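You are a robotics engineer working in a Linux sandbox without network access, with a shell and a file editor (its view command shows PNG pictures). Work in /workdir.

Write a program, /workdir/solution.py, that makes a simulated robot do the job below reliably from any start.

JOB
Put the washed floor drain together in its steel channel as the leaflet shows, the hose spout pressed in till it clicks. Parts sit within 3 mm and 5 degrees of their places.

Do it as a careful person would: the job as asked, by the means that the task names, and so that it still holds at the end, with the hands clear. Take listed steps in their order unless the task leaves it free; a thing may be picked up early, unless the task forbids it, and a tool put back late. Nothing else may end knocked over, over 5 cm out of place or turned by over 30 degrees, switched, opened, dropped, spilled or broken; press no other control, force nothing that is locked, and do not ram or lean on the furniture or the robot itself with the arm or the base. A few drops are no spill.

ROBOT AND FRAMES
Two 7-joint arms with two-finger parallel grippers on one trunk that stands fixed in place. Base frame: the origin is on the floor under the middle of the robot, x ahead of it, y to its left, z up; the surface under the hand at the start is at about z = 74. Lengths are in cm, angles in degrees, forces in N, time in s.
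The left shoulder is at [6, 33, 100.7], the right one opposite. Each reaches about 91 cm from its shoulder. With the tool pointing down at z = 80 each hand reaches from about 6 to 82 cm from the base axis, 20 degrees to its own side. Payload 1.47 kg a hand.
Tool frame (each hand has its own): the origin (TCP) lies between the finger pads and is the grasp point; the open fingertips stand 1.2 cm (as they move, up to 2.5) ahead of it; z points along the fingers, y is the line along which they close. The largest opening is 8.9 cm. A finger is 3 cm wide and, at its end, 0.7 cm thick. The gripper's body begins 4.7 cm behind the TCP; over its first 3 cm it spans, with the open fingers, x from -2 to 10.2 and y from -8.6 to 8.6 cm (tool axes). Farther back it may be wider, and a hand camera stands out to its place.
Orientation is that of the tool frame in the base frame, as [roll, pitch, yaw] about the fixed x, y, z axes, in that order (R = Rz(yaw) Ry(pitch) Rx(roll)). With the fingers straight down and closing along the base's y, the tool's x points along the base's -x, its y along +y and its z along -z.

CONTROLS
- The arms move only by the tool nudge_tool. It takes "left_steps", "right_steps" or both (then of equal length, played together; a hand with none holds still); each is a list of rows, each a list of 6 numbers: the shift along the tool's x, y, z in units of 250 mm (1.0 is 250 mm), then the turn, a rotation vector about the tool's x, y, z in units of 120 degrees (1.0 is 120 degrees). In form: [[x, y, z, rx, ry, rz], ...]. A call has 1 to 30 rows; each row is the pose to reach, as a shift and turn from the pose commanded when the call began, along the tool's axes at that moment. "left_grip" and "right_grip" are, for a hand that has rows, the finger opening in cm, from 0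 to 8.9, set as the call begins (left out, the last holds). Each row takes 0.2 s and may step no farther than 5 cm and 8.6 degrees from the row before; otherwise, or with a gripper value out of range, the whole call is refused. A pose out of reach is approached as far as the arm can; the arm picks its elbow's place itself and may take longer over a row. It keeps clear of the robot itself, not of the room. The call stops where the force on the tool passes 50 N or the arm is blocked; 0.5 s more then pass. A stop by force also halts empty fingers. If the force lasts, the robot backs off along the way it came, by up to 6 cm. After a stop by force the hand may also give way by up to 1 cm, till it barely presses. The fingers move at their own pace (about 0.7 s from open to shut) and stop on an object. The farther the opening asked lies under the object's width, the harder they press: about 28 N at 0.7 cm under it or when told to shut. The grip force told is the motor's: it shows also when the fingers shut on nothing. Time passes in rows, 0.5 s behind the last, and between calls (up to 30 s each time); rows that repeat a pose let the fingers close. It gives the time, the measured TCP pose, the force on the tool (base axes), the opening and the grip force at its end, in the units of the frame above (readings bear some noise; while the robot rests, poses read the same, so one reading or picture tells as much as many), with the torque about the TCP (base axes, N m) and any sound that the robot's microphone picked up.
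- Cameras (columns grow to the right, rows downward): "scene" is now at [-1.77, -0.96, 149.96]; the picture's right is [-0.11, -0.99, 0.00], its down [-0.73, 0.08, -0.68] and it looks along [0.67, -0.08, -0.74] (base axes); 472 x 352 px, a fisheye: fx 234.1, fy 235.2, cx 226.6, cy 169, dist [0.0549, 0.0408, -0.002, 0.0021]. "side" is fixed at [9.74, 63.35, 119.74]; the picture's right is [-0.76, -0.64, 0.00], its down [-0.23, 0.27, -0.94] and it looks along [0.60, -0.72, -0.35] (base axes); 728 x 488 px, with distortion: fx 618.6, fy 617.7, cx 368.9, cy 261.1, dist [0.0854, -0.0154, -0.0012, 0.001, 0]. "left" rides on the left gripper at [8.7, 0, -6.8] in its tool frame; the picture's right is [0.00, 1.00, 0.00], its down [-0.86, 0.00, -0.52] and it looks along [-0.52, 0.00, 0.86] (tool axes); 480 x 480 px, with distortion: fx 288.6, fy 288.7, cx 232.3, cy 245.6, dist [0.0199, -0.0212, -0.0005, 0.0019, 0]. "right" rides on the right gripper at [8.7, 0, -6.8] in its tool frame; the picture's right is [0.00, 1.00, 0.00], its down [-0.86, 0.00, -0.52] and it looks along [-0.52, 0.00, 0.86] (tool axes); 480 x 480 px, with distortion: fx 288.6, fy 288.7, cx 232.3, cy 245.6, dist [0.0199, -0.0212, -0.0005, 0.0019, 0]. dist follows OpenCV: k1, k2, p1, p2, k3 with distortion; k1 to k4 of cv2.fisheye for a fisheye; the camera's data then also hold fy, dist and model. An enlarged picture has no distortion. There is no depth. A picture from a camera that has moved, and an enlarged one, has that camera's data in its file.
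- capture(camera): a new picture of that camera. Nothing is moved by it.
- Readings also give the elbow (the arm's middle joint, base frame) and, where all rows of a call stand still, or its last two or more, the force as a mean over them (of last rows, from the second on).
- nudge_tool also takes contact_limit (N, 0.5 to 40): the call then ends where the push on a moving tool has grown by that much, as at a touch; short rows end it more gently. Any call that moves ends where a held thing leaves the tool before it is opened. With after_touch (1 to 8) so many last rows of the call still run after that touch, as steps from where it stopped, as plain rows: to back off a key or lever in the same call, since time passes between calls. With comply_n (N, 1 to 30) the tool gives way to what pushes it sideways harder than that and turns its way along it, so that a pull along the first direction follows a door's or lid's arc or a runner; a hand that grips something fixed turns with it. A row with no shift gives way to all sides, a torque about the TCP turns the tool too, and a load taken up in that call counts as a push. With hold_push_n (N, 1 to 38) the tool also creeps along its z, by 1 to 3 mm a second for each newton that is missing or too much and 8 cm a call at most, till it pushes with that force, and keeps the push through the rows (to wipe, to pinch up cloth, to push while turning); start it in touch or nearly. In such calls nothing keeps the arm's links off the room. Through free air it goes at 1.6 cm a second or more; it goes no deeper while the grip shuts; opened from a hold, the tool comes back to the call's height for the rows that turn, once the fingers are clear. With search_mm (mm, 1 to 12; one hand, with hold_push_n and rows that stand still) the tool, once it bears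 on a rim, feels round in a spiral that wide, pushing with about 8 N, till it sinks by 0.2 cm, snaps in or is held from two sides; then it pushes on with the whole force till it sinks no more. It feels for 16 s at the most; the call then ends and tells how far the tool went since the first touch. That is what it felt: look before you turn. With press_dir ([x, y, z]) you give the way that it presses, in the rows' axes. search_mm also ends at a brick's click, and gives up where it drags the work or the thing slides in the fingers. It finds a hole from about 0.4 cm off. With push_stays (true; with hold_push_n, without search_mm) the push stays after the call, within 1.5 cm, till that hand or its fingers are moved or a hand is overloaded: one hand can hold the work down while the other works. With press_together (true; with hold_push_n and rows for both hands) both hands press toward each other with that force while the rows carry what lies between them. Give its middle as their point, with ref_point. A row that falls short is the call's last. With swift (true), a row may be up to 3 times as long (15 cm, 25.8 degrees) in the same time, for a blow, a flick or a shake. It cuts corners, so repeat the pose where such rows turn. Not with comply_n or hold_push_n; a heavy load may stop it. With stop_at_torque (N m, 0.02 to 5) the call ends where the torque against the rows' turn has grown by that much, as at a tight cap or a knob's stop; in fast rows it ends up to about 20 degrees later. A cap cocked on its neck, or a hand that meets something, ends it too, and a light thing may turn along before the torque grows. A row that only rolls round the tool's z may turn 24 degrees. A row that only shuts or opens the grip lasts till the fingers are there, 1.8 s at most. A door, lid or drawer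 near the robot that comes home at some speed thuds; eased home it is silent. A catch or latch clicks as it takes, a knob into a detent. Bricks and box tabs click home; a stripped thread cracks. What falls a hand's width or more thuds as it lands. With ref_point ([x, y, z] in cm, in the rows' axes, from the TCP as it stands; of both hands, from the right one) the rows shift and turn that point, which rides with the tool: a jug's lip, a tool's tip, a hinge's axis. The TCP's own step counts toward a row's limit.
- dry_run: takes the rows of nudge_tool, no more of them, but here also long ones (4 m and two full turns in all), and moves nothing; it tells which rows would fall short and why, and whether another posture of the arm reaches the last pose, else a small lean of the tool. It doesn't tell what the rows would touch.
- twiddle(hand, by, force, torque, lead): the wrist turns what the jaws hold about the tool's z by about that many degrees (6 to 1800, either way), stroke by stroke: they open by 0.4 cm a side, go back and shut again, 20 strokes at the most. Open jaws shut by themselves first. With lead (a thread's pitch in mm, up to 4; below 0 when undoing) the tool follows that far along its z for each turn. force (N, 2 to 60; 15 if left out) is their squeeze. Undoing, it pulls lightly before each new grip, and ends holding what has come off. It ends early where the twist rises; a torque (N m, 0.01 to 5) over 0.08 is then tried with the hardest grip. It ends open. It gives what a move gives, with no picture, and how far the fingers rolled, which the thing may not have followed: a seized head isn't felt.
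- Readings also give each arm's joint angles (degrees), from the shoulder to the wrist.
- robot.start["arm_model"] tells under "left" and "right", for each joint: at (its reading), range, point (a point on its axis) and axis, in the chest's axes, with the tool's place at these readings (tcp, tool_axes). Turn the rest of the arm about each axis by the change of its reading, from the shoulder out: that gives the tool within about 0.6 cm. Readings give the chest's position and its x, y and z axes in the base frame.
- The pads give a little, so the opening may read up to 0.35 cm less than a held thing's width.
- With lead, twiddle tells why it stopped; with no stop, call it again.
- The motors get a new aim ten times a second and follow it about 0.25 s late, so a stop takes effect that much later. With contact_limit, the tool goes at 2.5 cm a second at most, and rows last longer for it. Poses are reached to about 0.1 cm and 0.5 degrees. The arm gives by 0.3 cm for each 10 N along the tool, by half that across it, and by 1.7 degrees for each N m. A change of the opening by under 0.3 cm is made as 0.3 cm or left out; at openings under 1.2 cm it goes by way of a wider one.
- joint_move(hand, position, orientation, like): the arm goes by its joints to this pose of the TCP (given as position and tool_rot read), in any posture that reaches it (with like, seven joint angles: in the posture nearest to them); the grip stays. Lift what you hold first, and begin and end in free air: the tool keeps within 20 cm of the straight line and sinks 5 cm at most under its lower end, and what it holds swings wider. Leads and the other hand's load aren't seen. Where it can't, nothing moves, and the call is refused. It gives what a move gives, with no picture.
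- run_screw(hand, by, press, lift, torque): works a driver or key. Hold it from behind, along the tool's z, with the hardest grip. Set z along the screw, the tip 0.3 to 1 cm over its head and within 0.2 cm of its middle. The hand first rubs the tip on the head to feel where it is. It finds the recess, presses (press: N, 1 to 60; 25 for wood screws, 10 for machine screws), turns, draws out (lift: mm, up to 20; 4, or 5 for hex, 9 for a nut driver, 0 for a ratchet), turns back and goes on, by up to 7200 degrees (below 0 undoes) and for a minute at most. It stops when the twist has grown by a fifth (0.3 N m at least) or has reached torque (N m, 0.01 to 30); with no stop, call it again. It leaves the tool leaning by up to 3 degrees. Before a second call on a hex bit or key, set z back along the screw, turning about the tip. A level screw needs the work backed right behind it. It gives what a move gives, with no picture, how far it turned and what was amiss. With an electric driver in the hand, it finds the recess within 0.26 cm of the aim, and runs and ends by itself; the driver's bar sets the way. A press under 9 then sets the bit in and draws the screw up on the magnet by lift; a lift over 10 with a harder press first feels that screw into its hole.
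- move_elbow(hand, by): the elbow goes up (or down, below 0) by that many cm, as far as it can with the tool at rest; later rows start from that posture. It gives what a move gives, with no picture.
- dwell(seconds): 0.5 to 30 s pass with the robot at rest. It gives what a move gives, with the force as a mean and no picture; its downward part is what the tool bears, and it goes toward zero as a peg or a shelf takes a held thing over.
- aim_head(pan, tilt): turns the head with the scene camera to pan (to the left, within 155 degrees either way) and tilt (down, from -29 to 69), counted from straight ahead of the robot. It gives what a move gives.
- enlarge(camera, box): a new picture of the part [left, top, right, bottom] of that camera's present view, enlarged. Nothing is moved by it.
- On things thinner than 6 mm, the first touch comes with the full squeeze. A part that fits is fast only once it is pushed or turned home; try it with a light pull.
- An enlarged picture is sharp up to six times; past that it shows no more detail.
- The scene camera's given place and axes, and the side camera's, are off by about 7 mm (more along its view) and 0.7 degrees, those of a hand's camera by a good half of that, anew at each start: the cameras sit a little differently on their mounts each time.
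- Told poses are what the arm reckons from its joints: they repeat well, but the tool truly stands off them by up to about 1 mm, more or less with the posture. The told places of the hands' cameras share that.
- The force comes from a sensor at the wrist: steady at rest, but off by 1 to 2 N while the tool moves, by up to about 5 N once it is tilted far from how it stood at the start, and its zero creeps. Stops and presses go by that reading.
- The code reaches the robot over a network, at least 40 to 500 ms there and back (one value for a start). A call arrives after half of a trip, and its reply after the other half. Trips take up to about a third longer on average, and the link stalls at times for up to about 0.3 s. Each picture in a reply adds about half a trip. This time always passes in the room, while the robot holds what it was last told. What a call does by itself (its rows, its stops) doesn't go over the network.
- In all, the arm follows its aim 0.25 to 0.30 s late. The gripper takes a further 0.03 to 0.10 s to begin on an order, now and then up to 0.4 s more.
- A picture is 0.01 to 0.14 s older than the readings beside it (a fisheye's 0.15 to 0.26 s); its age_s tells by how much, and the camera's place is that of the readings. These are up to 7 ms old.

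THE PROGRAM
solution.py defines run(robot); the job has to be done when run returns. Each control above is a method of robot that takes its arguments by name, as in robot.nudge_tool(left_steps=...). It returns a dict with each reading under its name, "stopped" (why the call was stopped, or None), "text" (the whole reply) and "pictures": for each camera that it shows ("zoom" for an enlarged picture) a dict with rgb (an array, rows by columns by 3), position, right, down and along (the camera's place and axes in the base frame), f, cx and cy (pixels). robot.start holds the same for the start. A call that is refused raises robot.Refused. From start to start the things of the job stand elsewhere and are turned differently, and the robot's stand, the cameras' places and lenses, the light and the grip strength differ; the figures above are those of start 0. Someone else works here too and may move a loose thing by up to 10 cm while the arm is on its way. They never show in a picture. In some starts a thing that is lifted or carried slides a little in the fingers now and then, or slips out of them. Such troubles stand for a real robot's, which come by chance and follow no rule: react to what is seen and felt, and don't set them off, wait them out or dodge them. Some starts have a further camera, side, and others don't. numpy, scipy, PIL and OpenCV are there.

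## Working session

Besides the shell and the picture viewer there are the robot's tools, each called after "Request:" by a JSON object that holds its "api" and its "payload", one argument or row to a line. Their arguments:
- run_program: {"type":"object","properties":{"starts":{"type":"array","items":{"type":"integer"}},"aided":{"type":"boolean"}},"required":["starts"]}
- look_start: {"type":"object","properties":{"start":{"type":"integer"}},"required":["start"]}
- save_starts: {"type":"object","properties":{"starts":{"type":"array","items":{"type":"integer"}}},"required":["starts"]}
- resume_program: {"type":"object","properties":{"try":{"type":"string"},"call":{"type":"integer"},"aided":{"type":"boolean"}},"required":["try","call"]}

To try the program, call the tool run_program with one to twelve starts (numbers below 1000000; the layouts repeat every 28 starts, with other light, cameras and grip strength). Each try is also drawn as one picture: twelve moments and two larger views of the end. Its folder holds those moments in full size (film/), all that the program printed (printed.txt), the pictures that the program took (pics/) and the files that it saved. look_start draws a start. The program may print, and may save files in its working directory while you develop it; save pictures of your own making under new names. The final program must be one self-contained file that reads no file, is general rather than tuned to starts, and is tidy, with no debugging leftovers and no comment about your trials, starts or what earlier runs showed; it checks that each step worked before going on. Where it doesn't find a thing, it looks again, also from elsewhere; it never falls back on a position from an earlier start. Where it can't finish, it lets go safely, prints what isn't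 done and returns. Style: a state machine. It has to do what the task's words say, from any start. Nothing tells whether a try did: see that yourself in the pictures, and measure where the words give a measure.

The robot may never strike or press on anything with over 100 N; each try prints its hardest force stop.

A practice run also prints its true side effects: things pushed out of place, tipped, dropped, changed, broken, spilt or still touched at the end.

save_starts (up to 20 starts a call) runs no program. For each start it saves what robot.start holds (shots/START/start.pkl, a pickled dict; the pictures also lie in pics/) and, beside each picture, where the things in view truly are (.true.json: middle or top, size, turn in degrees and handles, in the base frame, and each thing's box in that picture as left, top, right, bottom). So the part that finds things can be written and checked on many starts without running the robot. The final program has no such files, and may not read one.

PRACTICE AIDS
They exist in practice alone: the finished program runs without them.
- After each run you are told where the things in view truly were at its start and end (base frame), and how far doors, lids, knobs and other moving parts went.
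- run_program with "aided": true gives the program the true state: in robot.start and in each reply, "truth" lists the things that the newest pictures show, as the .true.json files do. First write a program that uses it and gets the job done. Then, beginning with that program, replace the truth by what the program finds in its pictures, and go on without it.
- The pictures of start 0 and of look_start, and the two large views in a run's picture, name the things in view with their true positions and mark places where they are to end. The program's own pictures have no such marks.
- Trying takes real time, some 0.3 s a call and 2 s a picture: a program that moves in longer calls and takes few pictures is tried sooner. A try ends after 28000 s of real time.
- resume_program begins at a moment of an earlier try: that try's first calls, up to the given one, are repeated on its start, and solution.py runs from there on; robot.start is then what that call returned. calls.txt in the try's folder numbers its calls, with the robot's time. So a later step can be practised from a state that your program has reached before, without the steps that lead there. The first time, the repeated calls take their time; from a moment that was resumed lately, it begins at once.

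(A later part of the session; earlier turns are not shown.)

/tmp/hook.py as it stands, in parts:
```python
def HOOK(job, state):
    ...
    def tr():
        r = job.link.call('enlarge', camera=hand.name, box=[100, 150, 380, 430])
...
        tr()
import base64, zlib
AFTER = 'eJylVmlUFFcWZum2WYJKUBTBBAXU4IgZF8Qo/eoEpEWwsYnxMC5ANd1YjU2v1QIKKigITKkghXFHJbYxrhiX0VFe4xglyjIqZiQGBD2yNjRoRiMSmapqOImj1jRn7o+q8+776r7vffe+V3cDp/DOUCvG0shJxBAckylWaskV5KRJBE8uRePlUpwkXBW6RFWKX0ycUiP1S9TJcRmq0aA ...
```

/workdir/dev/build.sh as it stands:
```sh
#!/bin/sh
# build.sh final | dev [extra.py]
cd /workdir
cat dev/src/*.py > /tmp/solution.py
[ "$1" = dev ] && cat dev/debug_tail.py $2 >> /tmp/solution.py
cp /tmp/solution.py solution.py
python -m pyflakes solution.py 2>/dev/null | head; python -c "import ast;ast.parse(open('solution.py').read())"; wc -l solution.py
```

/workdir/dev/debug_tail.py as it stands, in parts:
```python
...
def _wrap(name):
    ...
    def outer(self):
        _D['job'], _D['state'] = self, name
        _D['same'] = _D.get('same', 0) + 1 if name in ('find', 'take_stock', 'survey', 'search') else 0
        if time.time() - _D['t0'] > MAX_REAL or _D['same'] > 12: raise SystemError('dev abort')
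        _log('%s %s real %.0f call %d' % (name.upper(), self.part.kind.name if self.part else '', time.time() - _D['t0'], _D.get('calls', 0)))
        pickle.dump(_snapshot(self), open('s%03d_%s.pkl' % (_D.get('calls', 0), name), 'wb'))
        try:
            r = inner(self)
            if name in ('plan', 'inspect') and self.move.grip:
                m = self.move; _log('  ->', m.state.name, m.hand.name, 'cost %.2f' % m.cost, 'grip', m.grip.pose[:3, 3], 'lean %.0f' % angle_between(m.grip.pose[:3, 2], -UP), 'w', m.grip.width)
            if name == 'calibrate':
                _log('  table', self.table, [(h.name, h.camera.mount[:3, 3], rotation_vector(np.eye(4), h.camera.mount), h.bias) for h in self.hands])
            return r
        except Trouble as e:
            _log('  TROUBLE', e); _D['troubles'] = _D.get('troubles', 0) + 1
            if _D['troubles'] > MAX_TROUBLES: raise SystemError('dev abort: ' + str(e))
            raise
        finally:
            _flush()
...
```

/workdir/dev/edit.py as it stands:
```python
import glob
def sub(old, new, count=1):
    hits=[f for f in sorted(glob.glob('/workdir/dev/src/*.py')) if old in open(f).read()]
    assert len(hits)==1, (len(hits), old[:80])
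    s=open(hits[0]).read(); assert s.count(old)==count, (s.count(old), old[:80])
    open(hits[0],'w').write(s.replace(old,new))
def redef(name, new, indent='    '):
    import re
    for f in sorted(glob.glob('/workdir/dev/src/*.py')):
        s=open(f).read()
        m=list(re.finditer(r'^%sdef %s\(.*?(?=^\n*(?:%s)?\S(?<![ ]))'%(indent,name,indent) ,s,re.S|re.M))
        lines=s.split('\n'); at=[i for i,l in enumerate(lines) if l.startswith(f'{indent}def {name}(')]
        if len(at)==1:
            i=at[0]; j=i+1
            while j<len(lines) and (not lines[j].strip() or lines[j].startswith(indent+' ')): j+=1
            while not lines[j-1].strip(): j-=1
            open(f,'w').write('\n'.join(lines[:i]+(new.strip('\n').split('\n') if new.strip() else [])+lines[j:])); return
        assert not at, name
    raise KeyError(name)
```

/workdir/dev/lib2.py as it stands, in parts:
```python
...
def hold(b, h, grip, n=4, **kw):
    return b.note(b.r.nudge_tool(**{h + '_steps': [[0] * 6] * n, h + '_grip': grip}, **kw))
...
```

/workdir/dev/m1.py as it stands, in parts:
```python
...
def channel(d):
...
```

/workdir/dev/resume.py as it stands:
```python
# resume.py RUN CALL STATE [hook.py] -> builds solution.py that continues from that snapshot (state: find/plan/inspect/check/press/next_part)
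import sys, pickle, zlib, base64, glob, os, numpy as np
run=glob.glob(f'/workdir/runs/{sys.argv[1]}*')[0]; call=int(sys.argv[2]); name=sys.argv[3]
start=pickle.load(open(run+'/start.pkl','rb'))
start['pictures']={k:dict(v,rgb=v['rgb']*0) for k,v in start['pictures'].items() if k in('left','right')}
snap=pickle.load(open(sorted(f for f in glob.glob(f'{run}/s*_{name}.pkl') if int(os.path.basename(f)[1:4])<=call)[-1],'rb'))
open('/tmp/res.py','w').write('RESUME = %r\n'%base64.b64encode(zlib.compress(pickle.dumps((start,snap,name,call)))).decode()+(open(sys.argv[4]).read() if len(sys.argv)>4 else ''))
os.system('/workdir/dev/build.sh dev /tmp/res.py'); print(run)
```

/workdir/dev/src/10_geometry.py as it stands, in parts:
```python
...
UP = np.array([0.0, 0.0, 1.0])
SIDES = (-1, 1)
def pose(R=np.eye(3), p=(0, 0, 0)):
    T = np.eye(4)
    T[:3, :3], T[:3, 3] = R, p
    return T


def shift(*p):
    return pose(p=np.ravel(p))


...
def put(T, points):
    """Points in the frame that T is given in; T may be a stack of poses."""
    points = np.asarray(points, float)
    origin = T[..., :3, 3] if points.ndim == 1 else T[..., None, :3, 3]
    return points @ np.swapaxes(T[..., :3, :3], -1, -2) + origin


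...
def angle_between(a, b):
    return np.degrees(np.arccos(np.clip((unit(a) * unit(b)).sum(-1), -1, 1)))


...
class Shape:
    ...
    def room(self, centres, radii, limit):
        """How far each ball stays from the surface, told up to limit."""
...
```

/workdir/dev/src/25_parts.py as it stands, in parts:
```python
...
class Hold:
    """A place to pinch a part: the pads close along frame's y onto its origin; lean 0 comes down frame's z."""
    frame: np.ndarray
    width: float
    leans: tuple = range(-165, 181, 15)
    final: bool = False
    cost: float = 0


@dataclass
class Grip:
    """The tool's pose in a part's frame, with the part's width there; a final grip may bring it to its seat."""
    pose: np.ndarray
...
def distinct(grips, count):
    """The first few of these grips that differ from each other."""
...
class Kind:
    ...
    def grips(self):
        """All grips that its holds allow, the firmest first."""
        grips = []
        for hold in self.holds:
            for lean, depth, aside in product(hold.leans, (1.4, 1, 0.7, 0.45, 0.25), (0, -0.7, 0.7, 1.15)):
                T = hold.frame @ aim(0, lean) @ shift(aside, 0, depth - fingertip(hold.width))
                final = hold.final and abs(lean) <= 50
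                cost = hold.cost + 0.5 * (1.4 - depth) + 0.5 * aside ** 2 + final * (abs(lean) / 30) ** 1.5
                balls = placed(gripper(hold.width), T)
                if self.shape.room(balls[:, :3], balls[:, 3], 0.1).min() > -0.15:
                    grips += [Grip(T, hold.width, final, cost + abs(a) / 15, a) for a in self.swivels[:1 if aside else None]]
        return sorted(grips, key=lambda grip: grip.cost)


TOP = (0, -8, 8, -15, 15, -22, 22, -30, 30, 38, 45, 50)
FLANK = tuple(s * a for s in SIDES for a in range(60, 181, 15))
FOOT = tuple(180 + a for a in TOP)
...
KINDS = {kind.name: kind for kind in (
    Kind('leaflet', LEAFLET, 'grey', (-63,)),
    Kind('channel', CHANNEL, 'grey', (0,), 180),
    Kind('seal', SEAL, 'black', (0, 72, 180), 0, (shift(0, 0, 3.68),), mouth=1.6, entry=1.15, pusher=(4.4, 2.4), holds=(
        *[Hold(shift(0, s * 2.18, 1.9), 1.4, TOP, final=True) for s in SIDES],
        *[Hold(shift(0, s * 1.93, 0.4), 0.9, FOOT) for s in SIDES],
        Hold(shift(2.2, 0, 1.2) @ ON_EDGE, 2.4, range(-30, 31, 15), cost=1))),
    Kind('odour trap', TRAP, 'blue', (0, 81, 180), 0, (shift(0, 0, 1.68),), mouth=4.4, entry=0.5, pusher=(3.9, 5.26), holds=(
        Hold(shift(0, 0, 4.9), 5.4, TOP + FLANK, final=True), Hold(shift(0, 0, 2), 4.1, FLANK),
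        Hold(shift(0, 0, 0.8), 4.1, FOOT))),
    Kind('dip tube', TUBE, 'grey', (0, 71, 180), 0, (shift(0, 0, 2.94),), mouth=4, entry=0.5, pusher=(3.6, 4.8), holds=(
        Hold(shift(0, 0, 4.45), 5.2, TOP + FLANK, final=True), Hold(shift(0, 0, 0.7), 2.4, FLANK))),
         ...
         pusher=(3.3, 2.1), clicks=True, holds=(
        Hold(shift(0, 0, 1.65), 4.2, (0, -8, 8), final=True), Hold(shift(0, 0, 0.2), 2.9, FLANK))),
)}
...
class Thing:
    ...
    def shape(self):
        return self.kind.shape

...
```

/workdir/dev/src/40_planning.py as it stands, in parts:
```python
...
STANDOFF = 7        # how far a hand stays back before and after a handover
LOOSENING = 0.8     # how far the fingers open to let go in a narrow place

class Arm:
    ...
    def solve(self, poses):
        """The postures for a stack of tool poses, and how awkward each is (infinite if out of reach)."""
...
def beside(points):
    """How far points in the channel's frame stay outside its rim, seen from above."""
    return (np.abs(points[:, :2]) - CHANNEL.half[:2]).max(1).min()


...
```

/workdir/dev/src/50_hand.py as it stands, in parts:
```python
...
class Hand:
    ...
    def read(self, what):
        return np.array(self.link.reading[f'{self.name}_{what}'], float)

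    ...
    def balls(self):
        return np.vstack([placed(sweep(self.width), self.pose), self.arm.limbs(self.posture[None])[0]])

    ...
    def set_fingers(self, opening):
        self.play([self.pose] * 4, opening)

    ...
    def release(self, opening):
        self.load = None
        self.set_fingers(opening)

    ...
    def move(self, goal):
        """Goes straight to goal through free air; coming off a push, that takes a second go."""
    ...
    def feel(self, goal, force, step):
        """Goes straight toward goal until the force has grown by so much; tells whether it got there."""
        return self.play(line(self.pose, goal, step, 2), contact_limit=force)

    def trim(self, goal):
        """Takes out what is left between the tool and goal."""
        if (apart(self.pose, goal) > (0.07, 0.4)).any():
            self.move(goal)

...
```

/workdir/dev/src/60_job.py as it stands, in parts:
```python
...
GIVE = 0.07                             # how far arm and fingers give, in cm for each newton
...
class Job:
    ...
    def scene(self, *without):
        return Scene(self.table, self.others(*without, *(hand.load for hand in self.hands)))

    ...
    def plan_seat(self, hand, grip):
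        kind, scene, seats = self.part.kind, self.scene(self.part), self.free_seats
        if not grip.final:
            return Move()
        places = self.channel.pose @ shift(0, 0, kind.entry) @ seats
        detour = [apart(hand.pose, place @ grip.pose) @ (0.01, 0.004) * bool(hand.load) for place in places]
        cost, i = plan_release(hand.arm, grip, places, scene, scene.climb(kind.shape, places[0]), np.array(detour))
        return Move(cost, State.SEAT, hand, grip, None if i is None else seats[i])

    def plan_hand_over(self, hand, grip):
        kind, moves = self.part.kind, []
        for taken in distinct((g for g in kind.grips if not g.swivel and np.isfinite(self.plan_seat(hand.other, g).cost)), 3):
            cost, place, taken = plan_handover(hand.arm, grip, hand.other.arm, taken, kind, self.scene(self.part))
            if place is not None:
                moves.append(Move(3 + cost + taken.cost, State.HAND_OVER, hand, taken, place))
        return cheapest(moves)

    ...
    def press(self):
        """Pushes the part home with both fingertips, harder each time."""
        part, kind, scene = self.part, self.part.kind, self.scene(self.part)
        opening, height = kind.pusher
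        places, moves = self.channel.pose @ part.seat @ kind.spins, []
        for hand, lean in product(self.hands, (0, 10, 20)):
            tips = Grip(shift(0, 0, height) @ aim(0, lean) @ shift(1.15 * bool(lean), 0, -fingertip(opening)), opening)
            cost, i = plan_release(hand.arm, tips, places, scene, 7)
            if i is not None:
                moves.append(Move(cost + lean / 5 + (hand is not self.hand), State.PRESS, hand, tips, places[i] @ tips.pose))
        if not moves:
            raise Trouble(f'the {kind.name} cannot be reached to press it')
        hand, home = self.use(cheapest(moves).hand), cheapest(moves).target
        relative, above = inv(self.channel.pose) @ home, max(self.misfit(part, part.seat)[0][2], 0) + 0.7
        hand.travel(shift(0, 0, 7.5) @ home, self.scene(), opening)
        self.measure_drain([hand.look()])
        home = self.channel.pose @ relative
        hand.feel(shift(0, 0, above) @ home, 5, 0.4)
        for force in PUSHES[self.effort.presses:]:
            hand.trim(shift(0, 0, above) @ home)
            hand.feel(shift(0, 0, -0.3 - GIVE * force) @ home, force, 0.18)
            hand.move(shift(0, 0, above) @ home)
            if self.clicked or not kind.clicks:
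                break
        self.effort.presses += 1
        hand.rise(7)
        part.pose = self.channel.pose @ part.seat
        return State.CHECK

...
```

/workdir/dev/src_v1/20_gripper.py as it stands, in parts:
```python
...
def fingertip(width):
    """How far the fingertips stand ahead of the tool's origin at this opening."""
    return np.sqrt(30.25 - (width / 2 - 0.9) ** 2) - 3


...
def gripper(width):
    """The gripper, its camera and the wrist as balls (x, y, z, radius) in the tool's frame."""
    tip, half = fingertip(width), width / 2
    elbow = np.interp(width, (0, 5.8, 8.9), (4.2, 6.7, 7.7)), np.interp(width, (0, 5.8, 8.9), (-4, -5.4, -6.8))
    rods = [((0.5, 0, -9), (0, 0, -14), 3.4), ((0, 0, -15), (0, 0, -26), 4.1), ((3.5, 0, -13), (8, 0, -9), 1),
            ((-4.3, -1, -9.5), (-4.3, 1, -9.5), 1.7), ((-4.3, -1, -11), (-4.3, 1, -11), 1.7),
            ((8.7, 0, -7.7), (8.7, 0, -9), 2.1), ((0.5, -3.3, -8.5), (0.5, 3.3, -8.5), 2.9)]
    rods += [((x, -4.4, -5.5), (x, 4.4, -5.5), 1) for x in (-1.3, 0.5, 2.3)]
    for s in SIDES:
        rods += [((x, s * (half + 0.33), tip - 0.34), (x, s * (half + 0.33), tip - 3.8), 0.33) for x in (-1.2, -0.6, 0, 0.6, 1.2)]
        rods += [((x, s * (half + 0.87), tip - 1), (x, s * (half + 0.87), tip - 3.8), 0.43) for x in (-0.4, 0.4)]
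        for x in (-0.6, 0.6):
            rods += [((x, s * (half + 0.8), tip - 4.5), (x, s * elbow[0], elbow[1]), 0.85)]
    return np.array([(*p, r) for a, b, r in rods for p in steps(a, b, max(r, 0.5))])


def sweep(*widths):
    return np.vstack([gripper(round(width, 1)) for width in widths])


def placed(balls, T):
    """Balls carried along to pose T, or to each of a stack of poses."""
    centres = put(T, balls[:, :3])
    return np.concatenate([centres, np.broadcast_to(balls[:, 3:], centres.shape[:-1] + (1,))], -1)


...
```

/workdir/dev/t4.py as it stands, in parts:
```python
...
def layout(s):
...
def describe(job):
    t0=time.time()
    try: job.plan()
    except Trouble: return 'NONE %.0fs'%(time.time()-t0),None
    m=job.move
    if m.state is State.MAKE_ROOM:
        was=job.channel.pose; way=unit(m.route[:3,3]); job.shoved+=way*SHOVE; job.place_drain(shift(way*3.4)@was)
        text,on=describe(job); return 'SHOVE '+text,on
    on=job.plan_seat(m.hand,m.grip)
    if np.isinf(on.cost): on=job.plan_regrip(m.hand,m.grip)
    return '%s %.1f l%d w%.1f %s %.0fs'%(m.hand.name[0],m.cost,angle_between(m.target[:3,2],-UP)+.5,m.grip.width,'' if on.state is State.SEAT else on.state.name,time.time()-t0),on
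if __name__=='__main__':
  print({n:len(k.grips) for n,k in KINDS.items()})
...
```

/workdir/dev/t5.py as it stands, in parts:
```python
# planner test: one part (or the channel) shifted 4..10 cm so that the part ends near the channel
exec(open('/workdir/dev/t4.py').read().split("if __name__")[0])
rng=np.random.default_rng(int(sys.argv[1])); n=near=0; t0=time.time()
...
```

```bash
cd /workdir && python - <<'EOF'
s=open('/tmp/hook.py').read()
a=s.index("    goal = job.channel.pose"); b=s.index("import base64")
s=s[:a]+'''    def goal(h): return job.channel.pose @ shift(0, 0, h) @ part.seat @ hand.grip.pose
    for h in (1.3, 1.0, 0.85, 0.7, 0.6, 0.5, 0.42, 0.35, 0.28):
        free = hand.feel(goal(h), 4.5, 0.15)
        r = job.link.reading
        tip = put(hand.pose, [(x, s * (hand.width / 2), fingertip(hand.width)) for x in (-1.15, 0, 1.15) for s in SIDES])[:, 2].min()
        print(h, free, (r['stopped'] or '')[20:70], 'h %.2f' % (part.pose[2, 3] - (job.channel.pose @ part.seat)[2, 3]), 'tip over trap %.2f' % (tip - job.parts[1].pose[2, 3] - 5.26),
              'room %.2f' % job.scene(part).room(placed(sweep(hand.width), hand.pose)).min(), r['left_contact_force'], r['left_width'], r['left_grip_force'])
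        tr()
'''+s[b:]
s=s.replace("""print([(t['name'][-6:], t['centre'], t['tilt']) for t in r['truth'] if t['name'] in ('dip tube', 'odour trap', 'drain seal')])""","""print('   ', [(t['centre'], t['tilt'], t['yaw']) for t in r['truth'] if t['name'] in ('dip tube', 'odour trap')])""")
open('/tmp/hook.py','w').write(s)
EOF
python dev/resume.py 018_start1 165 seat /tmp/hook.py
```

```text
1976 solution.py
/workdir/runs/018_start1
```

Request:
{"api": "resume_program", "payload": {
  "try": "018_start1",
  "call": 165,
  "aided": true
}}

```text
start 1: the program ran to its end; ended at 379 s after 18 calls; force stops 0; side effects: fd cup is still touched; fd funnel is still touched; picture: runs/020_start1/film.png
truly, at the start (base frame, cm): drain channel middle [51.3, -1.6, 79.3], turned -37.0 degrees; drain seal middle [72.1, 32.5, 75.2], turned 116.0 degrees; odour trap middle [57.5, 29.3, 76.7], turned 149.0 degrees; dip tube middle [75.3, 20.1, 76.4], turned -83.0 degrees; hair basket middle [74.6, 7.1, 75.4], turned -91.0 degrees; hair comb middle [51.8, -40.6, 75.1], turned 136.0 degrees; hair comb middle [47.7, -19.8, 75.1], turned 103.0 degrees; drain grate middle [85.5, -40.4, 75.0], turned 118.0 degrees; hose spout middle [47.6, -31.5, 75.8], turned 9.0 degrees
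truly, at the end (base frame, cm): drain channel middle [51.3, -1.6, 79.3], turned -37.0 degrees; drain seal middle [51.3, -1.7, 78.9], turned 138.0 degrees; odour trap middle [51.3, -1.7, 78.3], turned 157.0 degrees; dip tube middle [51.3, -1.6, 79.9], turned -82.0 degrees; hair basket middle [74.6, 7.1, 75.4], turned -91.0 degrees; hair comb middle [51.8, -40.6, 75.1], turned 136.0 degrees; hair comb middle [47.7, -19.8, 75.1], turned 103.0 degrees; drain grate middle [85.5, -40.4, 75.0], turned 118.0 degrees; hose spout middle [47.6, -31.5, 75.8], turned 9.0 degrees; floor drain leaflet middle [93.5, 2.1, 87.3], turned -88.0 degrees
1.3 True  h 1.26 tip over trap 0.75 room 0.83 [-0.1, -0.4, -0.8] 5.08 23.0
    [([51.3, -1.7, 78.3], 0, 157.0), ([51.3, -1.7, 80.7], 0, -82.0)]
1.0 True  h 1.11 tip over trap 0.61 room 0.72 [-0.3, -0.1, -0.8] 5.08 23.3
    [([51.3, -1.7, 78.3], 0, 157.0), ([51.3, -1.6, 80.5], 0, -82.0)]
0.85 True  h 0.72 tip over trap 0.20 room 0.36 [-0.1, -0.3, -0.8] 5.08 23.0
    [([51.3, -1.7, 78.3], 0, 157.0), ([51.4, -1.6, 80.1], 1, -82.0)]
0.7 True  h 0.75 tip over trap 0.25 room 0.40 [-0.2, -0.2, -0.8] 5.08 22.9
    [([51.3, -1.7, 78.3], 0, 157.0), ([51.3, -1.6, 80.1], 0, -82.0)]
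0.6 True  h 0.60 tip over trap 0.08 room 0.26 [-0.4, -0.3, -0.9] 5.08 23.2
    [([51.3, -1.7, 78.3], 0, 157.0), ([51.3, -1.6, 80.0], 1, -82.0)]
0.5 True  h 0.52 tip over trap 0.02 room 0.17 [-0.2, -0.2, -0.5] 5.08 23.0
    [([51.3, -1.7, 78.3], 0, 157.0), ([51.3, -1.7, 79.9], 0, -82.0)]
0.42 True  h 0.50 tip over trap 0.00 room 0.15 [-0.2, -0.3, 1.1] 5.08 23.2
    [([51.3, -1.7, 78.4], 0, 157.0), ([51.3, -1.7, 79.9], 0, -82.0)]
0.35 True  h 0.47 tip over trap -0.05 room 0.16 [0.1, -0.9, 3.2] 5.08 22.5
    [([51.3, -1.7, 78.3], 0, 157.0), ([51.3, -1.6, 79.9], 1, -81.0)]
0.28 False ft hand): the force on the tool changed by as much h 0.47 tip over trap -0.04 room 0.17 [0.0, -0.3, 0.3] 5.08 23.5
    [([51.3, -1.7, 78.3], 0, 157.0), ([51.3, -1.6, 79.9], 0, -82.0)]
real 22 s, calls 183, pictures 0
```

```bash
cd /workdir && cat > /tmp/e.py <<'EOF'
exec(open('/workdir/dev/edit.py').read())
sub("""        rods += [((x, s * (half + 0.87), tip - 1)""", """        rods += [((-1.25, s * (half + y), tip - 0.12), (1.25, s * (half + y), tip - 0.12), 0.12) for y in (0.12, 0.54)]
        rods += [((x, s * (half + 0.87), tip - 1)""")
sub("""def sweep(*widths):""", '''def pad_margin(points, width):
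    """How far the pads, closed to this width, could be off before their edges met one of these points."""
    x, y, z = np.abs(points[:, 0]), np.abs(points[:, 1]) - width / 2, points[:, 2] - fingertip(width)
    margin = np.hypot(np.maximum(x - 1.15, 0), np.maximum(z + 0.4, 0)) - 0.4
    return margin[(y > 0.12) & (y < 0.8)].min(initial=np.inf)


def sweep(*widths):''')
sub("""    final: bool = False
    cost: float = 0


@dataclass
class Grip:""", """    final: bool = False
    cost: float = 0
    margin: float = 0.25        # what the pads' edges have to keep from the rest of the part


@dataclass
class Grip:""")
sub("""                if self.shape.room(balls[:, :3], balls[:, 3], 0.1).min() > -0.15:
""", """                if (pad_margin(put(inv(T), self.shape.cloud), hold.width) >= hold.margin
                        and self.shape.room(balls[:, :3], balls[:, 3], 0.1).min() > -0.15):
""")
sub("""        *[Hold(shift(0, s * 2.18, 1.9), 1.4, TOP, final=True) for s in SIDES],
        *[Hold(shift(0, s * 1.93, 0.4), 0.9, FOOT) for s in SIDES],""", """        *[Hold(shift(0, s * 2.18, 1.9), 1.4, TOP, final=True, margin=-1) for s in SIDES],
        *[Hold(shift(0, s * 1.93, 0.4), 0.9, FOOT, margin=-1) for s in SIDES],""")
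sub("Hold(shift(0, 0, 0.2), 2.9, FLANK)", "Hold(shift(0, 0, 0.45), 2.9, FLANK, margin=0.3)")
sub("mouth=4.4, entry=0.5", "mouth=4.4, entry=0.8")
sub("mouth=4, entry=0.5", "mouth=4, entry=0.9")
sub("""        places = self.channel.pose @ shift(0, 0, kind.entry) @ seats
""", """        places = self.channel.pose @ shift(0, 0, kind.entry - OVERRUN) @ seats
""")
sub("""LOOSENING = 0.8 """, """OVERRUN = 0.35      # by how much a part may come down deeper than it is meant to
LOOSENING = 0.8 """)
sub("""            hand.trim(shift(0, 0, above) @ home)
            hand.feel(shift(0, 0, -0.3 - GIVE * force) @ home, force, 0.18)
            hand.move(shift(0, 0, above) @ home)
""", """            hand.set_fingers(opening)
            hand.trim(shift(0, 0, above) @ home)
            hand.feel(shift(0, 0, -0.3 - GIVE * force) @ home, force, 0.18)
            hand.release(opening + LOOSENING)
            hand.move(shift(0, 0, above) @ home)
""")
EOF
cat > /tmp/g.py <<'EOF'
exec(open('/workdir/dev/t4.py').read().split("if __name__")[0])
from collections import Counter
for n,k in KINDS.items():
    if k.holds: print(n, dict(Counter((g.width,g.final) for g in k.grips if not g.swivel)))
k=KINDS['hose spout']
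for g in k.grips:
    if g.width==2.9:
        z=np.arange(.15,1.2,.02); p=put(inv(g.pose),np.c_[0*z,0*z,z]); d=np.hypot(np.maximum(np.abs(p[:,0])-1.15,0),np.maximum(p[:,2]-fingertip(2.9)+.4,0))-.4
        if g.pose[0,2]<0: print('lean %.0f'%angle_between(g.pose[:3,2],-UP), g.pose[:3,3], 'cost %.2f'%g.cost, 'overlap %.2f'%((d<0).sum()*.02), 'margin %.2f'%pad_margin(put(inv(g.pose),k.shape.cloud),2.9))
EOF
python /tmp/g.py | head -8; python /tmp/e.py && python /tmp/g.py
```

```text
seal {(1.4, True): 168, (0.9, False): 140, (2.4, False): 100}
odour trap {(5.4, True): 240, (5.4, False): 360, (4.1, False): 558}
dip tube {(5.2, True): 240, (5.2, False): 360, (2.4, False): 303}
hair basket {(5.4, True): 240, (5.4, False): 360, (1.4, True): 169}
hair comb {(1.4, True): 240, (1.4, False): 766, (2.05, False): 480}
grate {(4, True): 1792}
hose spout {(4.2, True): 60, (2.9, False): 155}
seal {(1.4, True): 168, (0.9, False): 140, (2.4, False): 100}
odour trap {(5.4, True): 240, (5.4, False): 360, (4.1, False): 514}
dip tube {(5.2, True): 240, (5.2, False): 360, (2.4, False): 263}
hair basket {(5.4, True): 240, (5.4, False): 360, (1.4, True): 81}
hair comb {(1.4, True): 240, (1.4, False): 500, (2.05, False): 470}
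grate {(4, True): 1000}
hose spout {(4.2, True): 60, (2.9, False): 25}
lean 180 [ 0.    0.   -1.77] cost 0.57 overlap 0.56 margin 0.50
lean 90 [ 1.07  0.   -0.7 ] cost 0.66 overlap 0.72 margin 0.35
lean 165 [-0.1   0.   -1.88] cost 0.82 overlap 0.56 margin 0.38
lean 180 [ 0.7   0.   -1.77] cost 0.82 overlap 0.56 margin 0.50
lean 180 [-0.7   0.   -1.77] cost 0.82 overlap 0.56 margin 0.50
lean 90 [ 1.47  0.   -0.7 ] cost 0.86 overlap 0.72 margin 0.35
lean 90 [ 1.77  0.   -0.7 ] cost 1.01 overlap 0.72 margin 0.35
lean 90 [ 2.02  0.   -0.7 ] cost 1.14 overlap 0.72 margin 0.35
lean 105 [ 1.66  0.   -1.18] cost 1.14 overlap 0.72 margin 0.34
lean 120 [ 1.18  0.   -1.56] cost 1.14 overlap 0.74 margin 0.33
lean 135 [ 0.62  0.   -1.79] cost 1.14 overlap 0.74 margin 0.32
lean 150 [ 0.02  0.   -1.88] cost 1.14 overlap 0.76 margin 0.31
lean 165 [-0.59  0.   -1.8 ] cost 1.14 overlap 0.76 margin 0.30
lean 90 [ 2.22  0.   -0.7 ] cost 1.24 overlap 0.68 margin 0.35
lean 105 [ 1.85  0.   -1.24] cost 1.24 overlap 0.64 margin 0.39
lean 120 [ 1.35  0.   -1.66] cost 1.24 overlap 0.62 margin 0.43
lean 135 [ 0.76  0.   -1.93] cost 1.24 overlap 0.58 margin 0.46
lean 150 [ 0.12  0.   -2.05] cost 1.24 overlap 0.58 margin 0.48
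lean 165 [-0.54  0.   -1.99] cost 1.24 overlap 0.56 margin 0.50
lean 180 [-1.15  0.   -1.77] cost 1.24 overlap 0.56 margin 0.50Traceback (most recent call last):
  File "/tmp/g.py", line 9, in <module>
    if g.pose[0,2]<0: print('lean %.0f'%angle_between(g.pose[:3,2],-UP), g.pose[:3,3], 'cost %.2f'%g.cost, 'overlap %.2f'%((d<0).sum()*.02), 'margin %.2f'%pad_margin(put(inv(g.pose),k.shape.cloud),2.9))
                                                                                                                                                           ^^^^^^^^^^
NameError: name 'pad_margin' is not defined
```

```bash
cd /workdir && python - <<'EOF'
exec(open('/workdir/dev/edit.py').read())
sub("2.9, FLANK, margin=0.3)", "2.9, FLANK + (-96, 96), margin=0.3)")
s=open('/workdir/dev/t4.py').read()
s=s.replace("""'%s %.1f l%d w%.1f %s %.0fs'%(m.hand.name[0],m.cost,angle_between(m.target[:3,2],-UP)+.5,m.grip.width,""","""'%s %.1f l%d w%.1f t%.1f %s %.0fs'%(m.hand.name[0],m.cost,angle_between(m.target[:3,2],-UP)+.5,m.grip.width,put(m.grip.pose,(0,0,fingertip(m.grip.width)))[2],""")
open('/workdir/dev/t4.py','w').write(s)
EOF
(python dev/t4.py 0 1 2 3 4 5 6 > /tmp/a.txt & python dev/t4.py 7 8 9 10 11 12 13 > /tmp/b.txt; wait); cat /tmp/a.txt /tmp/b.txt | sed 's/  *[0-9]*s |/|/g; s/ | / |/g'
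```

```text
{'leaflet': 0, 'channel': 0, 'seal': 408, 'odour trap': 1114, 'dip tube': 863, 'hair basket': 681, 'hair comb': 2430, 'grate': 1000, 'hose spout': 88}
 0 |seal r 3.0 l8 w1.4 t1.7| trap l 0.4 l0 w5.4 t4.2| tube l 0.6 l8 w5.2 t3.8| sket l 0.4 l0 w5.4 t0.4| comb r 0.3 l0 w1.4 t0.7| comb r 0.4 l0 w1.4 t0.7| rate r 3.9 l38 w4.0 t1.5| pout r 5.5 l1 w2.9 t-0.5 HAND_OVER 9s
 1 |seal l 0.4 l0 w1.4 t0.9| trap l 0.4 l0 w5.4 t4.2| tube l 0.6 l8 w5.2 t3.8| sket l 1.1 l15 w5.4 t0.7| comb r 0.3 l0 w1.4 t0.7| comb l 0.4 l0 w1.4 t0.7| rate r 2.4 l30 w4.0 t1.2| pout l 9.2 l61 w2.9 t0.5 HAND_OVER 5s
 2 |seal l 0.4 l0 w1.4 t0.9| trap l 0.4 l0 w5.4 t4.2| tube l 0.4 l0 w5.2 t3.8| sket l 0.4 l0 w5.4 t0.4| comb r 3.4 l30 w1.4 t1.3| comb r 0.2 l0 w1.4 t0.7| rate r 5.8 l45 w4.0 t1.6| pout r 5.5 l2 w2.9 t-0.5 HAND_OVER 12s
 3 |seal l 1.1 l15 w1.4 t1.2| trap l 0.5 l0 w5.4 t4.2| tube l 0.5 l0 w5.2 t3.8| sket l 0.4 l0 w5.4 t0.4| comb r 0.2 l0 w1.4 t0.7| comb r 1.2 l0 w1.4 t0.7| rate r 0.6 l8 w4.0 t1.0| pout r 5.5 l1 w2.9 t-0.5 HAND_OVER 14s
 4 |seal l 0.4 l0 w1.4 t0.9| trap l 0.7 l8 w5.4 t4.5| tube l 0.4 l0 w5.2 t3.8| sket l 0.5 l0 w5.4 t0.4| comb l 2.2 l15 w1.4 t1.0| comb r 2.9 l30 w1.4 t1.3| rate r 0.7 l8 w4.0 t1.0| pout r 5.5 l1 w2.9 t-0.5 HAND_OVER 16s
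 5 |seal l 0.6 l0 w1.4 t0.9| trap l 0.4 l0 w5.4 t4.2| tube l 0.4 l0 w5.2 t3.8| sket l 0.8 l8 w5.4 t0.7| comb r 0.2 l0 w1.4 t0.7| comb r 0.6 l8 w1.4 t0.7| rate r 2.8 l30 w4.0 t1.2| pout r 5.6 l16 w2.9 t-0.3 HAND_OVER 10s
 6 |seal l 0.7 l8 w1.4 t1.2| trap l 0.7 l8 w5.4 t4.5| tube l 0.5 l8 w5.2 t3.8| sket l 0.8 l8 w5.4 t0.4| comb r 0.3 l0 w1.4 t0.7| comb l 2.0 l22 w1.4 t1.1| rate r 0.9 l15 w4.0 t1.0| pout r 5.5 l1 w2.9 t-0.5 HAND_OVER 13s
{'leaflet': 0, 'channel': 0, 'seal': 408, 'odour trap': 1114, 'dip tube': 863, 'hair basket': 681, 'hair comb': 2430, 'grate': 1000, 'hose spout': 88}
 7 |seal r 0.4 l0 w1.4 t0.9| trap l 0.5 l0 w5.4 t4.2| tube l 0.4 l0 w5.2 t3.8| sket l 0.7 l0 w5.4 t0.4| comb l 0.8 l8 w1.4 t0.9| comb l 0.2 l0 w1.4 t0.7| rate r 1.5 l22 w4.0 t1.2| pout r 5.5 l1 w2.9 t-0.5 HAND_OVER 15s
 8 |seal r 0.5 l0 w1.4 t0.9| trap l 0.7 l8 w5.4 t4.5| tube r 1.0 l15 w5.2 t4.0| sket l 0.8 l8 w5.4 t0.4| comb r 0.4 l0 w1.4 t0.7| comb l 2.8 l22 w1.4 t1.1| rate r 1.5 l22 w4.0 t1.2| pout r 6.7 l14 w2.9 t-0.7 HAND_OVER 6s
 9 |seal l 0.4 l0 w1.4 t0.9| trap l 0.7 l8 w5.4 t4.5| tube l 0.4 l0 w5.2 t3.8| sket l 0.7 l0 w5.4 t0.4| comb r 0.2 l0 w1.4 t0.7| comb r 2.0 l30 w1.4 t1.3| rate r 1.5 l22 w4.0 t1.2| pout r 5.6 l1 w2.9 t-0.5 HAND_OVER 16s
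10 |seal l 0.8 l8 w1.4 t1.2| trap l 0.4 l0 w5.4 t4.2| tube l 0.4 l0 w5.2 t3.8| sket l 0.7 l0 w5.4 t0.4| comb r 0.2 l0 w1.4 t0.7| comb l 0.3 l0 w1.4 t0.7| rate r 2.2 l22 w4.0 t1.2| pout l 7.7 l61 w2.9 t0.5 HAND_OVER 7s
11 |seal l 0.5 l0 w1.4 t0.9| trap l 0.4 l0 w5.4 t4.2| tube l 0.5 l8 w5.2 t3.8| sket r 1.7 l22 w5.4 t0.9| comb r 0.2 l0 w1.4 t0.7| comb r 0.7 l0 w1.4 t0.7| rate r 0.9 l15 w4.0 t1.0| pout r 5.9 l1 w2.9 t-0.5 HAND_OVER 13s
12 |seal l 0.4 l0 w1.4 t0.9| trap l 0.9 l8 w5.4 t4.5| tube l 0.5 l0 w5.2 t3.8| sket l 0.5 l0 w5.4 t0.4| comb r 0.2 l0 w1.4 t0.7| comb r 0.4 l0 w1.4 t0.7| rate r 2.8 l30 w4.0 t1.2| pout r 5.5 l1 w2.9 t-0.5 HAND_OVER 8s
13 |seal l 2.3 l22 w1.4 t1.5| trap l 0.7 l8 w5.4 t4.5| tube l 1.0 l15 w5.2 t4.0| sket l 0.4 l0 w5.4 t0.4| comb r 0.2 l0 w1.4 t0.7| comb r 0.6 l0 w1.4 t0.7| rate r 3.9 l30 w4.0 t1.2| pout r 5.9 l1 w2.9 t-0.5 HAND_OVER 12s
```

```bash
cd /workdir && cat > /tmp/g.py <<'EOF'
exec(open('/workdir/dev/t4.py').read().split("if __name__")[0])
for s,i in ((1,7),(10,7),(0,0),(13,0)):
    job=layout(s)
    for j,p in enumerate(job.parts[:i]):
        p.seat=p.kind.seats[-1 if j==5 else 0]; p.pose=job.channel.pose@p.seat; p.done=True
    job.part=p=job.parts[i]
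    print(s,p.kind.name,p.middle,'axis',p.pose[:3,2],'channel',job.channel.pose[:2,3], 'beside %.1f'%beside(put(inv(job.channel.pose)@p.pose,p.shape.sparse)))
    picks=sorted(job.picks(p.kind.grips),key=lambda m:m.cost)
    for h in job.hands:
        for m in [m for m in picks if m.hand is h][:5]:
            on=job.plan_seat(h,m.grip)
            if np.isinf(on.cost) and i==7: on=job.plan_hand_over(h,m.grip)
            print('  ',h.name,'%.2f'%m.cost,'grip lean %.0f'%angle_between(m.grip.pose[:3,2],-UP),m.grip.pose[:3,3],'tool lean %.0f'%angle_between(m.target[:3,2],-UP),'then %.2f'%on.cost, h.arm.solve(m.target[None])[0][0].round())
EOF
python /tmp/g.py; grep -A1 -E "^PLAN (hose|seal)" runs/018_start1/log.txt runs/015_start0/log.txt | cut -c1-140
```

```text
1 hose spout [ 47.6  -31.5   75.81] axis [ 0.96  0.15 -0.24] channel [51.3 -1.6] beside 17.6
   left 3.95 grip lean 165 [ 0.1   0.   -1.88] tool lean 61 then 5.30 [ 75.  79.   0.  39. -66.  72. 113.]
10 hose spout [71.6  -9.9  75.81] axis [ 0.9   0.36 -0.24] channel [49.3 10.6] beside 14.9
   left 2.30 grip lean 135 [ 0.62  0.   -1.79] tool lean 31 then 5.85 [ 43.  67.   0.  51. -35.  53. -96.]
   left 2.37 grip lean 165 [ 0.1   0.   -1.88] tool lean 61 then 5.30 [ 49.  69.   0.  59. -76.  58. 118.]
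   left 2.37 grip lean 135 [ 0.76  0.   -1.93] tool lean 31 then 5.34 [ 43.  66.   0.  51. -35.  53. -96.]
0 seal [75.3 -4.8 75.2] axis [0. 0. 1.] channel [55.  -0.3] beside 1.5
   left 3.42 grip lean 45 [-0.78  2.18  3.67] tool lean 45 then inf [ 22.  67.   0.  57.  58.  37. -89.]
   left 3.43 grip lean 38 [-0.83  2.18  4.1 ] tool lean 38 then 1.67 [ 22.  67.   0.  53.  44.  40. -75.]
   left 3.44 grip lean 38 [-0.71  2.18  3.94] tool lean 38 then 1.89 [ 22.  68.   0.  52.  44.  40. -75.]
   left 3.47 grip lean 38 [-0.55  2.18  3.75] tool lean 38 then 2.11 [ 22.  69.   0.  52.  43.  40. -75.]
   left 3.48 grip lean 45 [-0.95  2.18  3.84] tool lean 45 then inf [ 22.  66.   0.  58.  58.  37. -89.]
   right 2.79 grip lean 15 [ 0.09 -2.18  4.25] tool lean 15 then 0.27 [20. 59.  0. 62.  1. 44. -2.]
   right 2.83 grip lean 8 [-0.31 -2.18  4.12] tool lean 8 then 0.16 [22. 64.  0. 51. -5. 58. 32.]
   right 3.56 grip lean 38 [-0.55 -2.18  3.75] tool lean 38 then 1.41 [ 12.  69.   0.  48.  44.  57. -93.]
   right 3.63 grip lean 38 [-0.71 -2.18  3.94] tool lean 38 then 1.27 [ 12.  69.   0.  49.  44.  57. -93.]
   right 3.70 grip lean 38 [-0.83 -2.18  4.1 ] tool lean 38 then 1.16 [ 12.  68.   0.  49.  44.  57. -93.]
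13 seal [79.7  1.7 75.2] axis [0. 0. 1.] channel [52.7 -2.9] beside 11.4
   left 1.82 grip lean 22 [-0.56  2.18  3.29] tool lean 22 then inf [22. 68.  0. 50. -5. 40. 13.]
   left 1.84 grip lean 30 [-0.75  2.18  3.2 ] tool lean 30 then inf [ 24.  63.   0.  63. -26.  30.  45.]
   left 1.87 grip lean 22 [-0.56 -2.18  3.29] tool lean 22 then inf [ 23.  68.   0.  50.  11.  42. -27.]
   left 1.89 grip lean 30 [-0.75 -2.18  3.2 ] tool lean 30 then inf [ 21.  64.   0.  58.  31.  36. -59.]
   left 1.89 grip lean 22 [-0.67  2.18  3.57] tool lean 22 then inf [22. 68.  0. 51. -5. 40. 13.]
   right 2.03 grip lean 30 [-0.75  2.18  3.2 ] tool lean 30 then inf [ 25.  66.   0.  56.  22.  31. -38.]
   right 2.04 grip lean 30 [-0.75 -2.18  3.2 ] tool lean 30 then inf [ 26.  67.   0.  56. -23.  32.  40.]
   right 2.21 grip lean 30 [-1.02  2.18  3.67] tool lean 30 then 1.21 [ 25.  65.   0.  58.  22.  31. -38.]
   right 2.22 grip lean 30 [-1.02 -2.18  3.67] tool lean 30 then 1.08 [ 26.  65.   0.  58. -23.  31.  41.]
   right 2.38 grip lean 30 [-0.42 -2.18  4.02] tool lean 30 then 0.59 [24. 66.  0. 56. -8. 28. 13.]
runs/018_start1/log.txt:PLAN seal real 202 call 68
runs/018_start1/log.txt-  -> PICK left cost 0.30 grip [0.   2.18 3.  ] lean 0 w 1.4
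--
runs/018_start1/log.txt:PLAN hose spout real 761 call 374
runs/018_start1/log.txt-  -> PICK right cost 5.94 grip [-0.85  0.   -0.75] lean 105 w 2.9
--
runs/015_start0/log.txt:PLAN seal real 168 call 51
runs/015_start0/log.txt-  -> PICK right cost 3.03 grip [ 0.09 -2.18  4.25] lean 15 w 1.4
--
runs/015_start0/log.txt:PLAN hose spout real 695 call 342
runs/015_start0/log.txt-  -> PICK right cost 4.68 grip [ 0.85  0.   -0.75] lean 105 w 2.9
```

```bash
cd /workdir && python - <<'EOF'
exec(open('/workdir/dev/edit.py').read())
sub("(0, -0.7, 0.7, 1.15)):", "(0, -0.7, 0.7, -1.15, 1.15)):")
EOF
(python dev/t4.py 0 1 2 3 4 5 6 > /tmp/a.txt & python dev/t4.py 7 8 9 10 11 12 13 > /tmp/b.txt; wait); cat /tmp/a.txt /tmp/b.txt | sed 's/  *[0-9]*s |/|/g; s/ | / |/g' | awk -F'|' '{print $1,$2,$8,$9}'
```

```text
{'leaflet': 0, 'channel': 0, 'seal': 451, 'odour trap': 1385, 'dip tube': 1076, 'hair basket': 843, 'hair comb': 2720, 'grate': 1208, 'hose spout': 123}   
 0  seal r 3.0 l8 w1.4 t1.7  rate r 3.9 l38 w4.0 t1.5  pout r 5.9 l16 w2.9 t-0.3 HAND_OVER 11s
 1  seal l 0.4 l0 w1.4 t0.9  rate r 2.4 l30 w4.0 t1.2  pout l 9.1 l46 w2.9 t0.3 HAND_OVER 9s
 2  seal l 0.4 l0 w1.4 t0.9  rate r 5.8 l45 w4.0 t1.6  pout r 5.9 l17 w2.9 t-0.3 HAND_OVER 9s
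 3  seal l 1.1 l15 w1.4 t1.2  rate r 0.6 l8 w4.0 t1.0  pout r 5.9 l16 w2.9 t-0.3 HAND_OVER 12s
 4  seal l 0.4 l0 w1.4 t0.9  rate r 0.7 l8 w4.0 t1.0  pout r 5.9 l16 w2.9 t-0.3 HAND_OVER 12s
 5  seal l 0.6 l0 w1.4 t0.9  rate r 2.8 l30 w4.0 t1.2  pout r 5.9 l16 w2.9 t-0.3 HAND_OVER 10s
 6  seal l 0.7 l8 w1.4 t1.2  rate r 0.9 l15 w4.0 t1.0  pout r 5.9 l16 w2.9 t-0.3 HAND_OVER 14s
{'leaflet': 0, 'channel': 0, 'seal': 451, 'odour trap': 1385, 'dip tube': 1076, 'hair basket': 843, 'hair comb': 2720, 'grate': 1208, 'hose spout': 123}   
 7  seal r 0.4 l0 w1.4 t0.9  rate r 1.5 l22 w4.0 t1.2  pout r 5.9 l16 w2.9 t-0.3 HAND_OVER 12s
 8  seal r 0.5 l0 w1.4 t0.9  rate r 1.5 l22 w4.0 t1.2  pout r 6.7 l14 w2.9 t-0.7 HAND_OVER 12s
 9  seal l 0.4 l0 w1.4 t0.9  rate r 1.5 l22 w4.0 t1.2  pout r 5.9 l16 w2.9 t-0.3 HAND_OVER 17s
10  seal l 0.8 l8 w1.4 t1.2  rate r 2.2 l22 w4.0 t1.2  pout l 6.3 l31 w2.9 t-0.0 HAND_OVER 13s
11  seal l 0.5 l0 w1.4 t0.9  rate r 0.9 l15 w4.0 t1.0  pout r 6.5 l16 w2.9 t-0.3 HAND_OVER 11s
12  seal l 0.4 l0 w1.4 t0.9  rate r 2.8 l30 w4.0 t1.2  pout r 13.2 l14 w2.9 t-0.7 PUT_DOWN 7s
13  seal l 2.3 l22 w1.4 t1.5  rate r 3.9 l30 w4.0 t1.2  pout r 6.1 l16 w2.9 t-0.3 HAND_OVER 13s
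```

```bash
cd /workdir && cat > /tmp/g.py <<'EOF'
exec(open('/workdir/dev/t4.py').read().split("if __name__")[0])
for s,i in ((1,7),(12,7)):
    job=layout(s)
    for j,p in enumerate(job.parts[:i]):
        p.seat=p.kind.seats[-1 if j==5 else 0]; p.pose=job.channel.pose@p.seat; p.done=True
    job.part=p=job.parts[i]
    print(s,p.kind.name,p.middle,'axis',p.pose[:3,2],'channel',job.channel.pose[:2,3], 'beside %.1f'%beside(put(inv(job.channel.pose)@p.pose,p.shape.sparse)))
    picks=sorted(job.picks(p.kind.grips),key=lambda m:m.cost)
    for h in job.hands:
        print(' taken',[(g.pose[:3,3].round(2),round(g.cost,2)) for g in distinct((g for g in p.kind.grips if np.isfinite(job.plan_seat(h.other, g).cost)), 6)])
        for m in [m for m in picks if m.hand is h][:9]:
            on=job.plan_hand_over(h,m.grip)
            print('  ',h.name,'%.2f'%m.cost,'grip lean %.0f'%angle_between(m.grip.pose[:3,2],-UP),m.grip.pose[:3,3],'cam z %.1f'%m.grip.pose[2,0],'tool lean %.0f'%angle_between(m.target[:3,2],-UP),'then %.2f'%on.cost, on.grip and on.grip.pose[:3,3], h.arm.solve(m.target[None])[0][0].round())
EOF
python /tmp/g.py
```

```text
1 hose spout [ 47.6  -31.5   75.81] axis [ 0.96  0.15 -0.24] channel [51.3 -1.6] beside 17.6
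 taken [(array([0.  , 0.  , 2.62]), 0.0), (array([1.27, 0.  , 2.45]), 0.8), (array([-1.27,  0.  ,  2.45]), 0.8), (array([-0.7 ,  0.  ,  3.77]), 0.82), (array([0.7 , 0.  , 3.77]), 0.82)]
   left 3.42 grip lean 150 [-0.02  0.   -1.88] cam z 0.5 tool lean 46 then 5.68 [-0.    0.    2.62] [ 72.  74.   0.  43. -51.  66. 104.]
   left 3.48 grip lean 150 [-0.12  0.   -2.05] cam z 0.5 tool lean 46 then 5.12 [-0.    0.    2.62] [ 72.  73.   0.  44. -51.  66. 105.]
   left 3.95 grip lean 165 [ 0.1   0.   -1.88] cam z 0.3 tool lean 61 then 6.99 [0.33 1.23 2.45] [ 75.  79.   0.  39. -66.  72. 113.]
 taken [(array([0.  , 0.  , 2.62]), 0.0), (array([1.27, 0.  , 2.45]), 0.8), (array([-1.27,  0.  ,  2.45]), 0.8), (array([-0.7 ,  0.  ,  3.77]), 0.82), (array([0.7 , 0.  , 3.77]), 0.82)]
   right 0.81 grip lean 90 [-1.07  0.   -0.7 ] cam z 1.0 tool lean 14 then inf None [  2.  13.   0. 134.  -2.  47.  -5.]
   right 1.00 grip lean 90 [-1.47  0.   -0.7 ] cam z 1.0 tool lean 14 then inf None [  2.  13.   0. 133.  -2.  48.  -5.]
   right 1.15 grip lean 90 [-1.77  0.   -0.7 ] cam z 1.0 tool lean 14 then inf None [  2.  13.   0. 133.  -2.  48.  -5.]
   right 1.27 grip lean 90 [-2.02  0.   -0.7 ] cam z 1.0 tool lean 14 then inf None [  2.  12.   0. 133.  -2.  49.  -5.]
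   right 1.32 grip lean 96 [-1.64  0.   -0.88] cam z 1.0 tool lean 8 then inf None [  2.   9.   0. 139.  -2.  40.  -6.]
   right 1.36 grip lean 90 [-2.22  0.   -0.7 ] cam z 1.0 tool lean 14 then inf None [  2.  12.   0. 133.  -2.  49.  -5.]
   right 1.44 grip lean 96 [-1.89  0.   -0.91] cam z 1.0 tool lean 8 then inf None [  2.   9.   0. 139.  -2.  40.  -6.]
   right 1.53 grip lean 96 [-2.09  0.   -0.93] cam z 1.0 tool lean 8 then inf None [  2.   8.   0. 139.  -2.  40.  -6.]
   right 1.98 grip lean 105 [-1.66  0.   -1.18] cam z 1.0 tool lean 1 then inf None [  1.   4.   0. 148.   0.  27.  -8.]
12 hose spout [ 68.5  -37.6   75.81] axis [-0.97 -0.07 -0.24] channel [62.5 -4.7] beside 17.6
 taken [(array([0.  , 0.  , 2.62]), 0.0), (array([1.27, 0.  , 2.45]), 0.8), (array([-1.27,  0.  ,  2.45]), 0.8), (array([-0.7 ,  0.  ,  3.77]), 0.82), (array([0.7 , 0.  , 3.77]), 0.82)]
 taken [(array([0.  , 0.  , 2.62]), 0.0), (array([1.27, 0.  , 2.45]), 0.8), (array([-1.27,  0.  ,  2.45]), 0.8), (array([-0.7 ,  0.  ,  3.77]), 0.82), (array([0.7 , 0.  , 3.77]), 0.82)]
   right 0.84 grip lean 90 [ 1.07  0.   -0.7 ] cam z -1.0 tool lean 14 then inf None [ -4.  41.  -0.  95.   4.  30. -11.]
   right 1.03 grip lean 96 [ 1.64  0.   -0.88] cam z -1.0 tool lean 8 then inf None [-4. 44. -0. 87.  2. 41. -9.]
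   right 1.03 grip lean 90 [ 1.47  0.   -0.7 ] cam z -1.0 tool lean 14 then inf None [ -4.  41.  -0.  95.   4.  30. -11.]
   right 1.14 grip lean 105 [ 1.66  0.   -1.18] cam z -1.0 tool lean 1 then inf None [-4. 51. -0. 72. -0. 58. -8.]
   right 1.15 grip lean 96 [ 1.89  0.   -0.91] cam z -1.0 tool lean 8 then inf None [-4. 43. -0. 88.  2. 41. -9.]
   right 1.17 grip lean 90 [ 1.77  0.   -0.7 ] cam z -1.0 tool lean 14 then inf None [ -4.  40.  -0.  96.   4.  30. -11.]
   right 1.24 grip lean 105 [ 1.85  0.   -1.24] cam z -1.0 tool lean 1 then inf None [-4. 50. -0. 72. -0. 58. -8.]
   right 1.25 grip lean 96 [ 2.09  0.   -0.93] cam z -1.0 tool lean 8 then inf None [-4. 43. -0. 88.  2. 41. -9.]
   right 1.29 grip lean 90 [ 2.02  0.   -0.7 ] cam z -1.0 tool lean 14 then inf None [ -4.  40.  -0.  96.   4.  31. -11.]
```

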